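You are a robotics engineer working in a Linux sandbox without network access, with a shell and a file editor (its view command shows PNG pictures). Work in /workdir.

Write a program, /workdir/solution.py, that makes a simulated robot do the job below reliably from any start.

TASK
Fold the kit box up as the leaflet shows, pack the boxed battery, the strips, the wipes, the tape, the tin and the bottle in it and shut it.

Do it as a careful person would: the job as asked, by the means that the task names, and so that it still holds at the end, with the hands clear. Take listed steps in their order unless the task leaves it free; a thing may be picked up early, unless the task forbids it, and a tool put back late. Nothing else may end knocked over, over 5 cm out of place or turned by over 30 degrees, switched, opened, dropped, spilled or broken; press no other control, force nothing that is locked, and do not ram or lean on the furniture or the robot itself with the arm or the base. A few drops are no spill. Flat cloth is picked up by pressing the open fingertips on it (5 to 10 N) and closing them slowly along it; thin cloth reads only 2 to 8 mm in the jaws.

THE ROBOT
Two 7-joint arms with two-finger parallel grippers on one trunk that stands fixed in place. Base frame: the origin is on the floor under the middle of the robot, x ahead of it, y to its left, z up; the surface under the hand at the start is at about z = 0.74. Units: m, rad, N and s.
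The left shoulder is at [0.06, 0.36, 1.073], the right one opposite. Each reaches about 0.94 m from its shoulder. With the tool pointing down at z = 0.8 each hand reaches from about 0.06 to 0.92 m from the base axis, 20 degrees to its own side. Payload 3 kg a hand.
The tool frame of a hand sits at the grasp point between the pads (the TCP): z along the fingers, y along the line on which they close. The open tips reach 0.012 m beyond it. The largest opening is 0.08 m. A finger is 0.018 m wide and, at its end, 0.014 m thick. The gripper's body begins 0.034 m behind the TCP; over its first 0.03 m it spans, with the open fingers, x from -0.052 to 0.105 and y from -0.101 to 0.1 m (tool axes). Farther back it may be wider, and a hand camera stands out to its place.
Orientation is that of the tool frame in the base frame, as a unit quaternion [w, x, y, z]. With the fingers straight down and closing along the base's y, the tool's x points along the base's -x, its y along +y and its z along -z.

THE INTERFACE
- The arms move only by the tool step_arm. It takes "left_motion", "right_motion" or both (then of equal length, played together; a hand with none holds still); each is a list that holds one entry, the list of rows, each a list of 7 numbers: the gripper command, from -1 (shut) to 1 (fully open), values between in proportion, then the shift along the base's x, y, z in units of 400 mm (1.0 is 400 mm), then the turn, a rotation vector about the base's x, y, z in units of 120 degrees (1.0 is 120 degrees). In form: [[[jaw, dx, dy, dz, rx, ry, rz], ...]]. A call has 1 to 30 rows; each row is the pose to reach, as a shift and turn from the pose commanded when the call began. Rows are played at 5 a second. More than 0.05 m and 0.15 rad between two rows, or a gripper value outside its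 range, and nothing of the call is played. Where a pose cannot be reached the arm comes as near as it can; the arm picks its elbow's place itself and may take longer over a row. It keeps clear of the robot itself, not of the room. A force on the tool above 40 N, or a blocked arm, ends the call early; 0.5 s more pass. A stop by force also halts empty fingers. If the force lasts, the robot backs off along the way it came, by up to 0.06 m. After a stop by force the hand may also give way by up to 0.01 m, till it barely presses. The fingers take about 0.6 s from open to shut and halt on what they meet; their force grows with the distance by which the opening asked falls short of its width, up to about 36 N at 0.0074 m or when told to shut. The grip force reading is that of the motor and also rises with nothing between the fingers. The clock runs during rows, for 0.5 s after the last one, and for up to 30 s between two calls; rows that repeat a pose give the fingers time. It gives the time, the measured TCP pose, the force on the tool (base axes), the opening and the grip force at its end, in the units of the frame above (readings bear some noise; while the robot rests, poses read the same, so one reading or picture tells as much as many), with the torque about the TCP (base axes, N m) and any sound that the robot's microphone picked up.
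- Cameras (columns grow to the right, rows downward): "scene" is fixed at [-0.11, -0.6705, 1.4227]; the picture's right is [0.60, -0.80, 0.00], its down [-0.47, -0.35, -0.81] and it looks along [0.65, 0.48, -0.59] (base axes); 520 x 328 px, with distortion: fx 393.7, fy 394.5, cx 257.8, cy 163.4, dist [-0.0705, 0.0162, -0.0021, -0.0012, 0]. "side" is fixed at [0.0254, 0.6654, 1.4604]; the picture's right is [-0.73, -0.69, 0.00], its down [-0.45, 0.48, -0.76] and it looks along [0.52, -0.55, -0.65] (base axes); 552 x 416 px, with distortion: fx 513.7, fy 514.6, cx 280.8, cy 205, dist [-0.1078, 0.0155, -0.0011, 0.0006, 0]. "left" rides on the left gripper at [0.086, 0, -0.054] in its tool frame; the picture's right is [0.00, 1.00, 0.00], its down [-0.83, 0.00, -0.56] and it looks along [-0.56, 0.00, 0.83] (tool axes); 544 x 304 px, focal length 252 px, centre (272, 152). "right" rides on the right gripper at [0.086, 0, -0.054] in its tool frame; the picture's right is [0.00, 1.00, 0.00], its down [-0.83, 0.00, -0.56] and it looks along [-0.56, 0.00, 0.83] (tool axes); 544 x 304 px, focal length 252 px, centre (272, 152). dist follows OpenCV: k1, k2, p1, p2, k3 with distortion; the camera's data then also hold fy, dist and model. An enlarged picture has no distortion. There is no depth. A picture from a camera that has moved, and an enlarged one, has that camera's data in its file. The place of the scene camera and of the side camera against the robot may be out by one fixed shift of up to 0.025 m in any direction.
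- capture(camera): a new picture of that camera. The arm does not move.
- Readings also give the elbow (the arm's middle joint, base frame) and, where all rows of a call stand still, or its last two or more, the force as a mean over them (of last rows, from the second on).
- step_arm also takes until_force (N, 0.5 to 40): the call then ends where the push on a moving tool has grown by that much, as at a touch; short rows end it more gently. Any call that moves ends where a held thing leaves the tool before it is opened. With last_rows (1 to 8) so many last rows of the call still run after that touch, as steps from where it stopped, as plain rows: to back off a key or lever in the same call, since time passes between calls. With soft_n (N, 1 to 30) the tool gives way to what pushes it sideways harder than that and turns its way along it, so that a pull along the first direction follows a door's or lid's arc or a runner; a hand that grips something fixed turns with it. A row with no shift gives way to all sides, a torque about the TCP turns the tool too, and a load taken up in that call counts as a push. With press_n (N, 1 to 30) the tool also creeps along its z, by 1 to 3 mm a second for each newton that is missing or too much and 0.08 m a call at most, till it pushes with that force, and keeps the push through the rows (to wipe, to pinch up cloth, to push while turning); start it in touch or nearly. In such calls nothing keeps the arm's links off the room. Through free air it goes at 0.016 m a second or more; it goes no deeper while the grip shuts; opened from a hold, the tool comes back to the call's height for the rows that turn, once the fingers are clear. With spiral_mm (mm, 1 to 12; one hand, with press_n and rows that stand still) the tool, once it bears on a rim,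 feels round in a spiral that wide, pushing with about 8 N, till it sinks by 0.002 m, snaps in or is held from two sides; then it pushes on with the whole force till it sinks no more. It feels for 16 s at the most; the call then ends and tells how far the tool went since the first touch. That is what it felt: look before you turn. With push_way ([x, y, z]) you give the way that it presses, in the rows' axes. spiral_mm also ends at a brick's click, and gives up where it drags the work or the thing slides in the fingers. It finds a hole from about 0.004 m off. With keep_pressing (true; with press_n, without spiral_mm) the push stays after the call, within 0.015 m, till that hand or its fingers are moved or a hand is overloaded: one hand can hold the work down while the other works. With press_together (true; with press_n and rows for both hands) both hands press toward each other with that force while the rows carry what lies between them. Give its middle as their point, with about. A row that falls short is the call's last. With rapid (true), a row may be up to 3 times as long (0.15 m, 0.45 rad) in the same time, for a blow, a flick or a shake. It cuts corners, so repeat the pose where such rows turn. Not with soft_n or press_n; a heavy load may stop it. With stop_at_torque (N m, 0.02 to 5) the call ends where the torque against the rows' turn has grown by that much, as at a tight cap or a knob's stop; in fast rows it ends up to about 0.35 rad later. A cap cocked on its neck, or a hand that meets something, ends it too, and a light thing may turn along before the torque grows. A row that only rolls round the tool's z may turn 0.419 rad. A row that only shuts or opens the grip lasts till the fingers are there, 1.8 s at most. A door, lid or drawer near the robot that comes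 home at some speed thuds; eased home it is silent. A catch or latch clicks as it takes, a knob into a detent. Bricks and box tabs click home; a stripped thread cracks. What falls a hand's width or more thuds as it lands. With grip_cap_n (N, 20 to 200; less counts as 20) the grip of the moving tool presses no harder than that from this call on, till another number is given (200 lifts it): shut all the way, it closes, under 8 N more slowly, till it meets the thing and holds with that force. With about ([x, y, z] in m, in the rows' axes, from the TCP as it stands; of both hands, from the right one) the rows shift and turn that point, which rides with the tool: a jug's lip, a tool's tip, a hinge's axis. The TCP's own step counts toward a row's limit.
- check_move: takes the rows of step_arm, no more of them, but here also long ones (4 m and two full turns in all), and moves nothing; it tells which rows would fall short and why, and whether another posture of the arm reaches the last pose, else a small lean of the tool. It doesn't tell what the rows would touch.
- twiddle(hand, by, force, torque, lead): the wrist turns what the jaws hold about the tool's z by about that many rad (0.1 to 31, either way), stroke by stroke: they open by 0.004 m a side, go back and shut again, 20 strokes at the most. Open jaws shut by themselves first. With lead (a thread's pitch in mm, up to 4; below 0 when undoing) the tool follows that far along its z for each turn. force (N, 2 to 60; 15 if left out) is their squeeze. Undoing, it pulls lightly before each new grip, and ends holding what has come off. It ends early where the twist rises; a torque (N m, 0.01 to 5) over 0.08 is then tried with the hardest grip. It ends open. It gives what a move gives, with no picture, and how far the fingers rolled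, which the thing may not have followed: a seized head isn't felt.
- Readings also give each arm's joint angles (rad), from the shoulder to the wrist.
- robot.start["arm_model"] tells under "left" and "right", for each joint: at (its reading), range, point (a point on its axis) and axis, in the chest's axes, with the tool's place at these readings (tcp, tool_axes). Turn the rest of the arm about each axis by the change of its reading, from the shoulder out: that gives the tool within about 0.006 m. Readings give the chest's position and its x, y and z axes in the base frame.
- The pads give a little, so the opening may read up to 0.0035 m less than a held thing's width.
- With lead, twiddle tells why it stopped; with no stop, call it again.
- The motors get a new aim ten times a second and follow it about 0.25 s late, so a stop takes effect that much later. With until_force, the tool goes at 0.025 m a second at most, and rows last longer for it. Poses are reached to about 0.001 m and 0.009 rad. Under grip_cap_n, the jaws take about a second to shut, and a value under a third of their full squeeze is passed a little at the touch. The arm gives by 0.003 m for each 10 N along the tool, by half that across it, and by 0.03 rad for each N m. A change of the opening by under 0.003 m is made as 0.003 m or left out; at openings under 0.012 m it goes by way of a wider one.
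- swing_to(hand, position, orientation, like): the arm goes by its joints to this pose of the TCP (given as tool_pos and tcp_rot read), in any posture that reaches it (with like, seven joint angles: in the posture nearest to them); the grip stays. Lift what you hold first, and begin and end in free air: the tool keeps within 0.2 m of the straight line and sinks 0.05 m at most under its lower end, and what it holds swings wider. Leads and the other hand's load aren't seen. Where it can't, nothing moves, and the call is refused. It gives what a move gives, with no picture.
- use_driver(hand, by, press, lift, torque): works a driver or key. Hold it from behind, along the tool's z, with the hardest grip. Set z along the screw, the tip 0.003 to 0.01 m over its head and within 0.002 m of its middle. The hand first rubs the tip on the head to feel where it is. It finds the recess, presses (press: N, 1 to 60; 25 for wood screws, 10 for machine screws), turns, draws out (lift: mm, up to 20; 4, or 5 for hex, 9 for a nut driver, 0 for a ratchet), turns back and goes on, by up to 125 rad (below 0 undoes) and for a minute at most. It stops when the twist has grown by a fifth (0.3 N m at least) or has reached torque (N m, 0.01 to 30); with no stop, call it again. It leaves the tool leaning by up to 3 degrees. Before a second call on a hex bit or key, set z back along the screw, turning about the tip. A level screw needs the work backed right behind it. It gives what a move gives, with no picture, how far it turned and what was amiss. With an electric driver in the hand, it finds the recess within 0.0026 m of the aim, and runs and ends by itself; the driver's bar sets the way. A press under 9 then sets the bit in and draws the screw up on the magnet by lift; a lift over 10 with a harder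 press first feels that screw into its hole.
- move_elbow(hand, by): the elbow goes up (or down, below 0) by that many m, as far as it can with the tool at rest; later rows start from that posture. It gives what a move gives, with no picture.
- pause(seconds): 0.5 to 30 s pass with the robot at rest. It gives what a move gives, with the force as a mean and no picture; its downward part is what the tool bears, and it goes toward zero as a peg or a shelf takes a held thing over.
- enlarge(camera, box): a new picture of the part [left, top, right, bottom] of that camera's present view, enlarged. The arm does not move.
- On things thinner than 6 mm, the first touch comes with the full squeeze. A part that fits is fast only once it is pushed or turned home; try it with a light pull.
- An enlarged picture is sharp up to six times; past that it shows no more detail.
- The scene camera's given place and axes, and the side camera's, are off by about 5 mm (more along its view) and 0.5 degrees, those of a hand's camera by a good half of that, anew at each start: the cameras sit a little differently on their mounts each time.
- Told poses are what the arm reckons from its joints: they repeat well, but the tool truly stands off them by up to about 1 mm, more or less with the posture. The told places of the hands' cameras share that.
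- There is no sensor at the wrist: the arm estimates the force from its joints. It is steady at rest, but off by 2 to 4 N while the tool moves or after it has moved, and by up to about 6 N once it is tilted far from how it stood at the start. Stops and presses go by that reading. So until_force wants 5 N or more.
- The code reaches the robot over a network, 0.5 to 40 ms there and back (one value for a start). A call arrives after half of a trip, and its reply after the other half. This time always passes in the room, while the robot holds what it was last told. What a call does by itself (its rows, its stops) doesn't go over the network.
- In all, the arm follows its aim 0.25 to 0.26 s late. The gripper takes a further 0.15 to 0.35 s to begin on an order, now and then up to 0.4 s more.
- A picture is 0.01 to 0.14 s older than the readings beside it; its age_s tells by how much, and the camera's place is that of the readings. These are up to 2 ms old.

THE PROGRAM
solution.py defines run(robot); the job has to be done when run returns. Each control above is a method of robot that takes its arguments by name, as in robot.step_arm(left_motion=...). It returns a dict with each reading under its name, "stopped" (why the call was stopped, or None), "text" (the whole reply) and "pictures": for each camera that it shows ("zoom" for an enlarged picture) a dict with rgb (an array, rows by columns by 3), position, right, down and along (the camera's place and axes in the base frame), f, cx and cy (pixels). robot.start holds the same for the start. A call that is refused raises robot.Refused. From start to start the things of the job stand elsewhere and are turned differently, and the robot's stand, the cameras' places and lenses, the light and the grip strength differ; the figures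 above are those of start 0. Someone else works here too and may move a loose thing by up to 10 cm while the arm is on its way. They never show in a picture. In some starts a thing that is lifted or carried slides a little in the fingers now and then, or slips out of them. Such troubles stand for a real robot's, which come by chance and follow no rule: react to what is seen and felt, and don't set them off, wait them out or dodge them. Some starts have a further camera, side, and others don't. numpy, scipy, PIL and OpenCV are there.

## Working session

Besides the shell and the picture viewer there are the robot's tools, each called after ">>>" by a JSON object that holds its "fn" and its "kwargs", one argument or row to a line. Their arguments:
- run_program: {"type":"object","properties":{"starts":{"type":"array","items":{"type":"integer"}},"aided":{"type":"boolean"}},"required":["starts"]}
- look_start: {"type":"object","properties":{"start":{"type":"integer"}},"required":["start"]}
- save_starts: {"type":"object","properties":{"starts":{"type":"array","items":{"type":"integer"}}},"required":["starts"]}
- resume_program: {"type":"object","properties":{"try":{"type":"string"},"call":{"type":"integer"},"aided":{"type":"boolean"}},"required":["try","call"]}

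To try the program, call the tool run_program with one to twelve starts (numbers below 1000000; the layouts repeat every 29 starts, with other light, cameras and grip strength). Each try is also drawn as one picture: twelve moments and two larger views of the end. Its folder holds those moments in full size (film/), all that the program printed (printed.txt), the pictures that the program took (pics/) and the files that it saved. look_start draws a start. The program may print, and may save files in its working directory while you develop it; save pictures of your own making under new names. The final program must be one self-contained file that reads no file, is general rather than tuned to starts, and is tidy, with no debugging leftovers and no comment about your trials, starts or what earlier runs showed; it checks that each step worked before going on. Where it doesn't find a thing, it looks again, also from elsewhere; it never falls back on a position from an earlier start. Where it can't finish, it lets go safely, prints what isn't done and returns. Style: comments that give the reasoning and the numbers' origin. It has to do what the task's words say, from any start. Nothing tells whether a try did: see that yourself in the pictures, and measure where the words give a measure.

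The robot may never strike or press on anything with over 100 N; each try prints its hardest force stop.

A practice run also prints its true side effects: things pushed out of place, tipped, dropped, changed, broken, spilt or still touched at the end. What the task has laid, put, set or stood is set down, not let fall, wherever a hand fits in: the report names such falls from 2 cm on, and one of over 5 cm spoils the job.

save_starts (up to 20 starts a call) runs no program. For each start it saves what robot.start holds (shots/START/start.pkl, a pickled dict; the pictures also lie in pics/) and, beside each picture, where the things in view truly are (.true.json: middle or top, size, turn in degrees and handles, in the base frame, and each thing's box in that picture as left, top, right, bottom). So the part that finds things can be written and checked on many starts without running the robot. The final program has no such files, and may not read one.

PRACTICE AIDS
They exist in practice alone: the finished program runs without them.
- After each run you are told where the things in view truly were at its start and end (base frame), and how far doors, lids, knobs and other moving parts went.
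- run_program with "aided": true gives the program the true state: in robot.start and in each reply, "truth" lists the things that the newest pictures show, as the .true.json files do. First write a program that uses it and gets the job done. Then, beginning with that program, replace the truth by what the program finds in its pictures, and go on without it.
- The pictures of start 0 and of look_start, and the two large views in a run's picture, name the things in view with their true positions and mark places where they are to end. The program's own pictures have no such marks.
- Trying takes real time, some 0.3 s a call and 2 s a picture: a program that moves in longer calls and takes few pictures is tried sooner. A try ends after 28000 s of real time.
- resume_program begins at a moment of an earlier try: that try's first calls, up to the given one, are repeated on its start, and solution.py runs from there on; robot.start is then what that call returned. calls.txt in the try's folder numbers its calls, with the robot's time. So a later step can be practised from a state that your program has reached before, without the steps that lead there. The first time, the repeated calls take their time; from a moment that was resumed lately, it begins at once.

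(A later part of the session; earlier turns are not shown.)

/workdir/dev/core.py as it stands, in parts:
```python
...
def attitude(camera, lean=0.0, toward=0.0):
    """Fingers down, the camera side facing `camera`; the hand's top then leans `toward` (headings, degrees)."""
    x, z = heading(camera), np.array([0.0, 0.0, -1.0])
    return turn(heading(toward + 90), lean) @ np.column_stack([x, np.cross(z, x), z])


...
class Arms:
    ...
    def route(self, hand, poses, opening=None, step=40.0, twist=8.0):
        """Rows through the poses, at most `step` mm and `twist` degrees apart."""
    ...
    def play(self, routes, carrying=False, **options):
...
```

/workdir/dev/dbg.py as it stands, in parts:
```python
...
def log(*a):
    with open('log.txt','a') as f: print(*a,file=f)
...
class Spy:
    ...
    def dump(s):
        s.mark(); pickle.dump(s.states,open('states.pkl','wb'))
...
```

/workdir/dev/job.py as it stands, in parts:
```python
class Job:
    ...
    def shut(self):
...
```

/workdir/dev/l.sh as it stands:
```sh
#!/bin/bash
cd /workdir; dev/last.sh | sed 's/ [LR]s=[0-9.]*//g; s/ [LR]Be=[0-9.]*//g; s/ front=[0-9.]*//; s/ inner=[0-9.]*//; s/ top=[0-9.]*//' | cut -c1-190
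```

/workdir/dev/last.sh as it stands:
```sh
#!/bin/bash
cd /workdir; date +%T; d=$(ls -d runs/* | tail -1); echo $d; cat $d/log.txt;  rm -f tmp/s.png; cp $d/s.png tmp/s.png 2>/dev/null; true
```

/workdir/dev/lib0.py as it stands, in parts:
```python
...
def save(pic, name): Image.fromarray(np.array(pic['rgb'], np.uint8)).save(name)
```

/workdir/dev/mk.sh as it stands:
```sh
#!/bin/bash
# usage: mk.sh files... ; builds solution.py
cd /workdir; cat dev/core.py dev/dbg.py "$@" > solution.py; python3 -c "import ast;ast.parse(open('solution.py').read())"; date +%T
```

>>> {"fn": "resume_program", "kwargs": {
  "try": "045_start16",
  "call": 329,
  "aided": true
}}

```text
start 16: the program ran to its end; ended at 678 s after 50 calls; force stops 0; side effects: none; picture: runs/048_start16/film.png
truly, at the start (base frame, m): kit box middle [0.593, 0.012, 0.741], turned 180.0 degrees; boxed battery middle [0.48, 0.324, 0.748], turned 20.0 degrees; kit box inside top [0.593, 0.011, 0.743], turned 180.0 degrees; strips middle [0.586, -0.398, 0.748], turned 163.0 degrees; wipes middle [0.604, 0.345, 0.749], turned -67.0 degrees; tape middle [0.477, -0.376, 0.75], turned -120.0 degrees; tin middle [0.77, 0.323, 0.749], turned 167.0 degrees; bottle middle [0.746, -0.332, 0.749], turned 89.0 degrees; kit box lid flap middle [0.591, -0.315, 0.741], turned to 0.0 degrees (shut 90.0, open 0.0); kit box lid middle [0.592, -0.211, 0.741], turned to 0.0 degrees (shut 90.0, open 0.0); kit box left lid wing middle [0.713, -0.215, 0.741], turned to 0.0 degrees (shut 90.0, open 0.0); kit box right lid wing middle [0.47, -0.213, 0.741], turned to 0.0 degrees (shut 90.0, open 0.0); kit box back wall middle [0.592, -0.102, 0.741], turned to -0.0 degrees (shut 90.0, open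 0.0); kit box inner wall middle [0.594, 0.183, 0.741], turned to -0.0 degrees (shut 90.0, open 0.0); kit box left back ear middle [0.724, -0.102, 0.741], turned to 0.0 degrees (shut 90.0, open 0.0); kit box right back ear middle [0.461, -0.101, 0.741], turned to 0.0 degrees (shut 90.0, open 0.0)
truly, at the end (base frame, m): kit box middle [0.586, 0.015, 0.741], turned -180.0 degrees; boxed battery middle [0.626, 0.042, 0.751], turned 0.0 degrees; kit box inside top [0.586, 0.014, 0.743], turned -180.0 degrees; strips middle [0.591, -0.026, 0.751], turned 90.0 degrees; wipes middle [0.537, 0.011, 0.752], turned 0.0 degrees; tape middle [0.533, 0.062, 0.753], turned -119.0 degrees; tin middle [0.532, -0.039, 0.752], turned 77.0 degrees; bottle middle [0.646, -0.024, 0.752], turned 90.0 degrees; kit box lid middle [0.586, 0.008, 0.791], turned to 92.6 degrees (shut 90.0, open 0.0); kit box back wall middle [0.586, -0.075, 0.767], turned to 87.5 degrees (shut 90.0, open 0.0); kit box right back ear middle [0.507, -0.071, 0.767], turned to 89.6 degrees (shut 90.0, open 0.0); kit box left back ear middle [0.665, -0.07, 0.767], turned to 89.6 degrees (shut 90.0, open 0.0); kit box left lid wing middle [0.686, 0.012, 0.772], turned to 95.9 degrees (shut 90.0, open 0.0); kit box right lid wing middle [0.485, 0.011, 0.772], turned to 94.1 degrees (shut 90.0, open 0.0); kit box right side middle [0.479, 0.015, 0.767], turned to 89.3 degrees (shut 90.0, open 0.0); kit box wall top middle [0.586, 0.101, 0.792], turned to 83.6 degrees (shut 90.0, open 0.0)
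truly, parts that move: kit box lid flap turns from 90 (shut) to 0 (open) degrees: 0 at the start, 0 to 104.1 on the way, 87.1 at the end; kit box lid turns from 90 (shut) to 0 (open) degrees: 0 at the start, -0.5 to 92.6 on the way, 92.6 at the end; kit box left lid wing turns from 90 (shut) to 0 (open) degrees: 0 at the start, 0 to 96.2 on the way, 95.9 at the end; kit box right lid wing turns from 90 (shut) to 0 (open) degrees: 0 at the start, 0 to 94.2 on the way, 94.1 at the end; kit box back wall turns from 90 (shut) to 0 (open) degrees: -0 at the start, -0 to 90.5 on the way, 87.5 at the end; kit box inner wall turns from 90 (shut) to 0 (open) degrees: -0 at the start, -0 to 95.5 on the way, 95.5 at the end; kit box left back ear turns from 90 (shut) to 0 (open) degrees: 0 at the start, 0 to 90 on the way, 89.6 at the end; kit box right back ear turns from 90 (shut) to 0 (open) degrees: 0 at the start, 0 to 90 on the way, 89.6 at the end
```

```bash
cd /workdir && dev/l.sh
```

```text
22:15:34
runs/048_start16
#332 held: t=601 l(-0.4,-97.8,39.0) F(-0,-2,2) op0 B=586,15,741,-180,0 flap=76.8
#335 slope 25: t=606 r(-0.0,291.4,66.6) F(1,2,-0) op0 B=586,15,741,-180,0 flap=96.8 Rwing=94.2 Lwing=96.2
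#336 slope 35: t=608 r(0.0,273.5,100.0) F(-2,1,-2) op0 B=586,15,741,-180,0 flap=79.0 Rwing=94.2 Lwing=96.2
#337 slope 45: t=609 r(0.2,250.5,129.7) F(-2,1,-0) op0 B=586,15,741,-180,0 flap=79.0 Rwing=94.2 Lwing=96.2
#338 slope 60: t=610 r(0.1,210.0,166.1) F(-1,2,0) op0 B=586,15,741,-180,0 flap=79.0 lid=2.7 Rwing=94.2 Lwing=96.2
#339 slope 75: t=611 r(-0.6,160.9,191.4) F(-2,-0,0) op0 B=586,15,741,-180,0 flap=79.0 lid=4.8 Lwing=96.2 Rwing=94.2
#340 slope 88: t=613 r(-0.3,115.5,201.0) F(-3,0,-2) op0 B=586,15,742,-180,0 flap=79.0 lid=6.0 Lwing=96.2 Rwing=94.2
#341 lid 12: t=614 r(-0.5,76.0,198.6) F(-1,0,-2) op0 l(-0.5,-97.5,39.1) F(-1,0,-0) op0 B=586,15,742,-180,0 flap=79.0 lid=9.7 Lwing=96.2 Rwing=94.2
#342 lid 25: t=615 r(0.2,43.1,189.1) F(-1,1,0) op0 l(-0.4,-97.7,39.1) F(-1,0,-0) op0 B=586,15,742,-180,0 flap=79.0 lid=22.7 Lwing=96.2 Rwing=94.2
#343 lid 38: t=616 r(-0.0,13.4,171.3) F(-2,2,-1) op0 l(-0.4,-97.6,39.2) F(-1,0,0) op0 B=586,15,742,-180,0 flap=79.0 lid=36.1 Lwing=96.2 Rwing=94.2
#344 lid 50: t=617 r(-0.6,-9.7,150.9) F(-2,1,-2) op0 l(-0.3,-97.7,39.3) F(-0,1,0) op0 B=586,15,742,-180,0 flap=79.0 lid=47.9 Lwing=96.2 Rwing=94.2
#345 lid 52: t=619 r(-0.2,-3.7,140.0) F(-2,-0,-0) op20 B=586,15,741,-180,0 lid=51.6 flap=78.9 Lwing=96.2 Rwing=94.2
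#346 lid 54: t=620 r(0.1,9.1,128.7) F(-3,2,-0) op40 B=586,15,741,-180,0 lid=53.5 flap=78.9 Lwing=96.2 Rwing=94.2 back=90.5
#347 lid 56: t=621 r(0.3,24.5,115.3) F(-3,0,-2) op60 B=586,15,741,-180,0 lid=55.5 flap=78.8 Lwing=96.2 Rwing=94.2 back=90.5
#348 lid 60: t=622 r(-0.3,44.5,93.1) F(-4,1,-1) op80 B=586,15,741,-180,0 lid=59.4 flap=78.8 back=90.5 Lwing=96.1 Rwing=94.2
#349 lid 66: t=624 r(0.1,59.4,70.1) F(-1,1,0) op80 B=586,15,741,-180,0 lid=65.2 back=90.5 flap=78.8
#350 lid 72: t=624 r(0.2,67.3,56.2) F(-1,1,0) op80 B=586,15,741,-180,0 back=90.5 flap=78.6 lid=71.2
#351 lid 72: t=625 r(0.3,56.0,60.5) F(-2,2,0) op80 B=586,15,741,-180,0 flap=78.5 back=90.5 lid=70.9
#354 flap 72 77: t=628 l(-0.8,-97.6,80.7) F(-1,-2,0) op0 r(0.3,56.2,60.0) F(-2,1,-0) op80 B=586,15,741,-180,0 flap=78.5 back=90.5 lid=71.2
#355 flap 72 77: t=629 l(-0.4,-93.6,78.4) F(-1,-2,-1) op0 r(0.3,56.2,60.0) F(-2,1,0) op80 B=586,15,741,-180,0 flap=79.1 back=90.5 lid=71.3
#356 flap 72 85: t=630 l(-0.2,-90.8,77.3) F(-1,-2,1) op0 r(0.3,56.2,59.9) F(-2,1,-0) op80 B=586,15,741,-180,0 flap=85.5 back=90.4 lid=71.4
#357 flap 72 95: t=631 l(-0.6,-86.7,75.1) F(-0,-3,-0) op0 r(0.3,56.2,60.0) F(-2,2,-0) op80 B=586,15,741,-180,0 flap=94.9 back=90.1 lid=71.8
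#358 flap 73 106: t=632 l(-0.3,-82.2,71.5) F(-1,-3,1) op0 r(0.3,56.3,60.1) F(-2,2,0) op80 B=586,15,741,-180,0 flap=103.4 back=89.4 lid=72.4
#359 flap 75 106: t=633 l(-0.4,-82.6,65.7) F(0,-3,2) op0 r(0.3,56.2,60.1) F(-3,2,-0) op80 B=586,15,741,-180,0 flap=104.1 lid=72.5 back=89.4 RFe=89.6
#360 flap 77.5 104: t=634 l(-0.7,-84.2,58.1) F(-1,-1,-0) op0 r(0.3,56.1,60.2) F(-2,2,0) op80 B=586,15,741,-180,0 flap=102.0 lid=72.4 back=89.5 RFe=89.6
#362 follow: t=635 r(0.3,54.9,56.4) F(-2,1,-0) op80 l(-0.9,-84.3,58.3) F(-1,-3,0) op0 B=586,15,741,-180,0 flap=101.4 back=88.6 lid=79.6 RFe=89.6
#363 off flap: t=636 l(-0.7,-103.5,63.1) F(0,1,-1) op0 r(0.1,54.9,56.6) F(-2,1,-0) op80 B=586,15,741,-180,0 flap=94.1 lid=79.5 back=88.5
#365 press 80: t=640 l(-0.1,-57.6,84.2) F(-0,-0,1) op0 r(0.1,54.8,56.2) F(-2,0,-1) op80 B=586,15,741,-180,0 flap=93.2 lid=82.2 back=88.0
#366 press 70: t=642 l(-0.3,-58.1,74.2) F(-1,2,1) op0 r(0.1,54.8,56.3) F(-2,0,-1) op80 B=586,15,741,-180,0 flap=90.8 back=87.0 lid=86.9
#367 press 60: t=643 l(-0.1,-57.9,64.8) F(-1,-1,2) op0 r(0.1,54.9,56.2) F(-3,-0,-2) op80 B=586,15,741,-180,0 flap=89.2 back=87.3 lid=89.9
#368 press 56: t=644 l(-0.3,-58.2,60.9) F(0,-2,3) op0 r(0.1,54.8,56.3) F(-3,-0,-2) op80 B=586,15,741,-180,0 flap=88.2 back=87.4 lid=91.2 RFe=89.6
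#369 press 53: t=644 l(0.0,-58.4,57.7) F(-2,-1,4) op0 r(0.1,54.8,56.2) F(-3,-0,-2) op80 B=586,15,741,-180,0 flap=87.5 back=87.5 lid=92.2 RFe=89.6
#371 B off: t=651 l(-0.1,-58.3,56.9) F(-1,-0,3) op0 r(-0.0,54.9,150.2) F(-2,-0,-0) op80 B=586,15,741,-180,0 flap=87.1 lid=92.6 RFe=89.6 Lwing=95.9 Rwing=94.1
#372 off 56: t=652 l(0.0,-58.4,59.8) F(-2,-1,1) op0 B=586,15,741,-180,0 flap=87.1 lid=92.6 RFe=89.6 Lwing=95.9 Rwing=94.1
#373 off 62: t=653 l(-0.2,-58.3,65.9) F(-1,-0,-2) op0 B=586,15,741,-180,0 flap=87.1 lid=92.6 RFe=89.6 Lwing=95.9 Rwing=94.1
#374 off 100: t=655 l(0.1,-58.1,103.6) F(-0,0,-1) op0 B=586,15,741,-180,0 flap=87.1 lid=92.6 RFe=89.6 back=87.5 Lwing=95.9
#377 end: t=657 B=586,15,741,-180,0 lid=92.6 back=87.5 Lwing=95.9 Rwing=94.1
#378 later: t=668 B=586,15,741,-180,0 lid=92.6 back=87.5 Lwing=95.9 Rwing=94.1
#379 later: t=678 B=586,15,741,-180,0 lid=92.6 back=87.5 Lwing=95.9 Rwing=94.1
```

View /workdir/tmp/s.png

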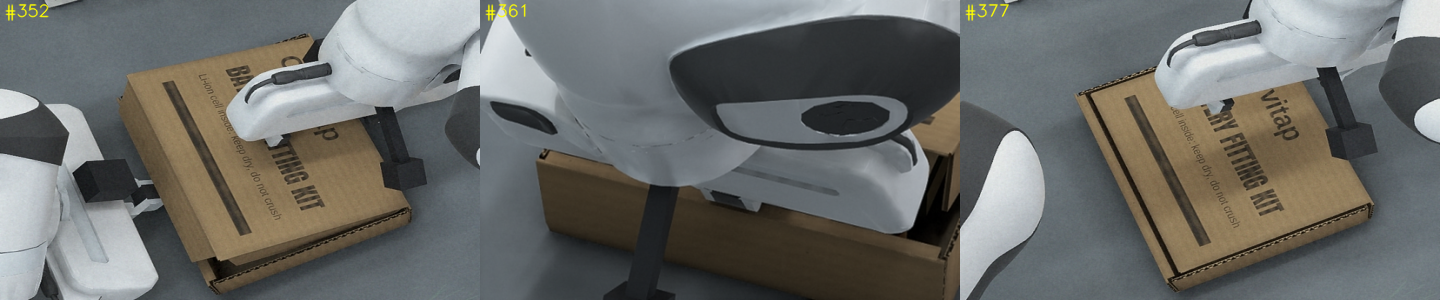

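```bash
cd /workdir
cp dev/job.py dev/job_v1.py; python3 -c "
from PIL import Image
W=Image.new('RGB',(272*6,152*10))
k=0
for s in range(29):
  for c in ('left','right'):
    W.paste(Image.open(f'shots/{s}/pics/000_{c}.png').rotate(180).resize((272,152)),(272*(k%6),152*(k//6))); k+=1
W.save('tmp/t.png')
import pickle,numpy as np
for s in range(29):
  d=pickle.load(open(f'shots/{s}/start.pkl','rb')); print(s,np.round(d['left_tool_pos'],2),np.round(d['right_tool_pos'],2),np.round(d['left_tcp_rot'],1),[ (c,np.array(p['rgb']).shape[:2],round(p['f'])) for c,p in d['pictures'].items() if c in('left','right')], 'side' in d['pictures'],np.round(d['chest position'],3))
" | cut -c1-170
```

```text
0 [0.65 0.22 1.03] [ 0.49 -0.34  1.03] [ 0. -0.  1.  0.] [('right', (304, 544), 252), ('left', (304, 544), 252)] True [-0.     0.     1.073]
1 [0.59 0.25 1.01] [ 0.58 -0.28  1.04] [-0. -0.  1.  0.] [('right', (304, 544), 252), ('left', (304, 544), 252)] True [ 0.    -0.     1.073]
2 [0.5  0.13 1.04] [ 0.47 -0.25  1.02] [-0. -0.  1.  0.] [('right', (304, 544), 252), ('left', (304, 544), 252)] True [0.    0.    1.073]
3 [0.59 0.35 0.99] [ 0.57 -0.16  1.04] [ 0. -0.  1.  0.] [('right', (304, 544), 252), ('left', (304, 544), 252)] True [0.    0.    1.073]
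4 [0.64 0.25 1.  ] [ 0.53 -0.22  0.98] [0. 0. 1. 0.] [('right', (304, 544), 252), ('left', (304, 544), 252)] True [ 0.    -0.     1.073]
5 [0.41 0.04 1.07] [ 0.49 -0.31  1.  ] [0. 0. 1. 0.] [('right', (304, 544), 252), ('left', (304, 544), 252)] True [ 0.    -0.     1.073]
6 [0.55 0.27 0.98] [ 0.57 -0.2   1.  ] [-0. -0.  1.  0.] [('right', (304, 544), 252), ('left', (304, 544), 252)] True [ 0.    -0.     1.073]
7 [0.62 0.17 1.04] [ 0.6  -0.22  1.08] [-0.  0.  1.  0.] [('right', (304, 544), 252), ('left', (304, 544), 252)] True [-0.    -0.     1.073]
8 [0.57 0.2  1.03] [ 0.51 -0.23  1.07] [ 0.  0.  1. -0.] [('right', (304, 544), 252), ('left', (304, 544), 252)] True [ 0.    -0.     1.073]
9 [0.53 0.12 1.03] [ 0.52 -0.43  1.04] [0. 0. 1. 0.] [('right', (304, 544), 252), ('left', (304, 544), 252)] True [0.    0.    1.073]
10 [0.48 0.04 1.02] [ 0.43 -0.37  1.02] [0. 0. 1. 0.] [('right', (304, 544), 252), ('left', (304, 544), 252)] True [ 0.    -0.     1.073]
11 [0.55 0.32 1.07] [ 0.56 -0.16  1.08] [ 0. -0.  1.  0.] [('right', (304, 544), 252), ('left', (304, 544), 252)] True [-0.    -0.     1.073]
12 [0.61 0.24 1.01] [ 0.48 -0.18  1.07] [0. 0. 1. 0.] [('right', (304, 544), 252), ('left', (304, 544), 252)] True [-0.    -0.     1.073]
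13 [0.57 0.25 0.98] [ 0.66 -0.17  1.01] [ 0.  0.  1. -0.] [('right', (304, 544), 252), ('left', (304, 544), 252)] True [-0.    -0.     1.073]
14 [0.56 0.19 1.02] [ 0.47 -0.22  1.  ] [ 0. -0.  1.  0.] [('right', (304, 544), 252), ('left', (304, 544), 252)] True [-0.     0.     1.073]
15 [0.58 0.11 1.05] [ 0.44 -0.35  0.99] [0. 0. 1. 0.] [('right', (304, 544), 252), ('left', (304, 544), 252)] True [-0.    -0.     1.073]
16 [0.63 0.26 1.08] [ 0.59 -0.32  0.97] [0. 0. 1. 0.] [('right', (304, 544), 252), ('left', (304, 544), 252)] True [ 0.    -0.     1.073]
17 [0.5  0.13 1.  ] [ 0.48 -0.28  1.04] [0. 0. 1. 0.] [('right', (304, 544), 252), ('left', (304, 544), 252)] True [0.    0.    1.073]
18 [0.64 0.22 0.98] [ 0.48 -0.25  0.98] [0. 0. 1. 0.] [('right', (304, 544), 252), ('left', (304, 544), 252)] True [ 0.    -0.     1.073]
19 [0.61 0.27 1.06] [ 0.5  -0.15  1.04] [0. 0. 1. 0.] [('right', (304, 544), 252), ('left', (304, 544), 252)] True [-0.    -0.     1.073]
20 [0.54 0.17 0.99] [ 0.62 -0.21  1.  ] [0. 0. 1. 0.] [('right', (304, 544), 252), ('left', (304, 544), 252)] True [0.    0.    1.073]
21 [0.6  0.28 1.03] [ 0.49 -0.16  1.04] [0. 0. 1. 0.] [('right', (304, 544), 252), ('left', (304, 544), 252)] True [-0.    -0.     1.073]
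22 [0.59 0.36 1.05] [ 0.6  -0.24  0.99] [0. 0. 1. 0.] [('right', (304, 544), 252), ('left', (304, 544), 252)] True [-0.     0.     1.073]
23 [0.59 0.22 1.  ] [ 0.45 -0.27  0.98] [0. 0. 1. 0.] [('right', (304, 544), 252), ('left', (304, 544), 252)] True [-0.    -0.     1.073]
24 [0.57 0.16 1.02] [ 0.48 -0.29  0.98] [ 0. -0.  1.  0.] [('right', (304, 544), 252), ('left', (304, 544), 252)] True [ 0.    -0.     1.073]
25 [0.53 0.14 1.06] [ 0.53 -0.25  1.08] [0. 0. 1. 0.] [('right', (304, 544), 252), ('left', (304, 544), 252)] True [ 0.    -0.     1.073]
26 [0.64 0.2  1.01] [ 0.5  -0.3   0.98] [0. 0. 1. 0.] [('right', (304, 544), 252), ('left', (304, 544), 252)] True [0.    0.    1.073]
27 [0.51 0.19 1.01] [ 0.58 -0.33  0.99] [-0. -0.  1. -0.] [('right', (304, 544), 252), ('left', (304, 544), 252)] True [-0.    -0.     1.073]
28 [0.52 0.14 1.03] [ 0.5  -0.32  1.01] [ 0. -0.  1.  0.] [('right', (304, 544), 252), ('left', (304, 544), 252)] True [ 0.    -0.     1.073]
```

View /workdir/tmp/t.png

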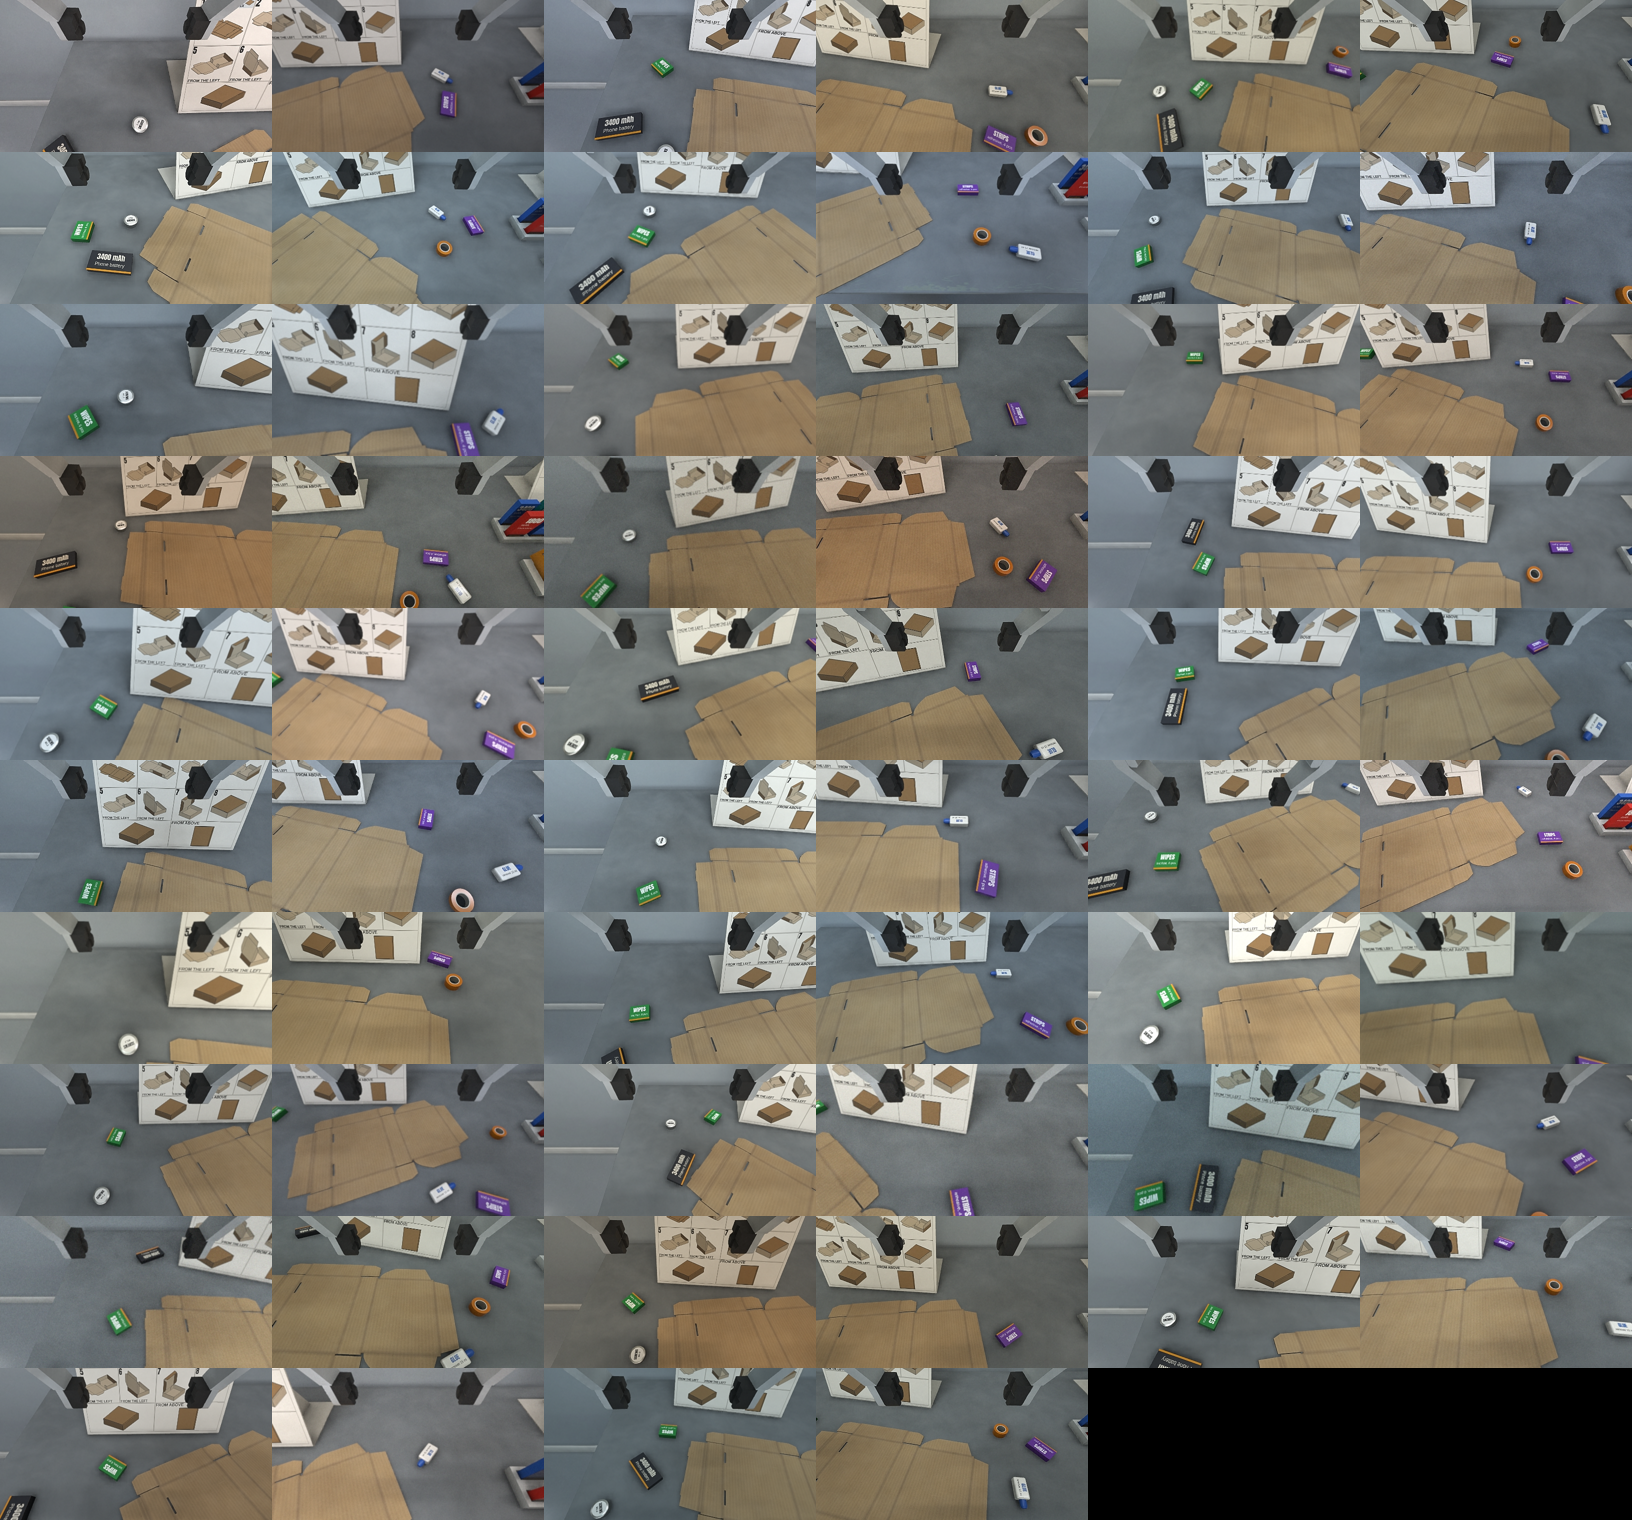

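```bash
cd /workdir && cat > dev/x.py <<'E'
def run(robot):
    t0=time.time()
    arms=Arms(robot); out=[robot.start]
    for L,Rr in ((((380,260,1140),attitude(180,12,0)),((380,-300,1140),attitude(180,12,0))),
                 (((520,170,1080),attitude(90)),((520,-230,1080),attitude(270))),
                 (((600,200,1080),attitude(20)),((600,-260,1080),attitude(340)))):
        routes={}
        for h,(p,R) in (('left',L),('right',Rr)):
            q,Q=arms.aim[h]
            routes[h]=arms.route(h,[(np.array([q[0],q[1],max(q[2],1060)]),Q),(np.array(p,float),R),(np.array(p,float),R)],0)
        arms.play(routes); log(arms.last['text'][:300] if 'reach' in arms.last['text'] else '',arms.last['clock'],time.time()-t0)
        out+= [robot.capture(camera='left'),robot.capture(camera='right')]
    for o in out:
        for c in o['pictures'].values(): c['rgb']=np.array(c['rgb'],np.uint8)
    pickle.dump(out,open('views.pkl','wb')); log('done',t0,time.time())
E
dev/mk.sh dev/x.py
```

```text
22:19:23
```

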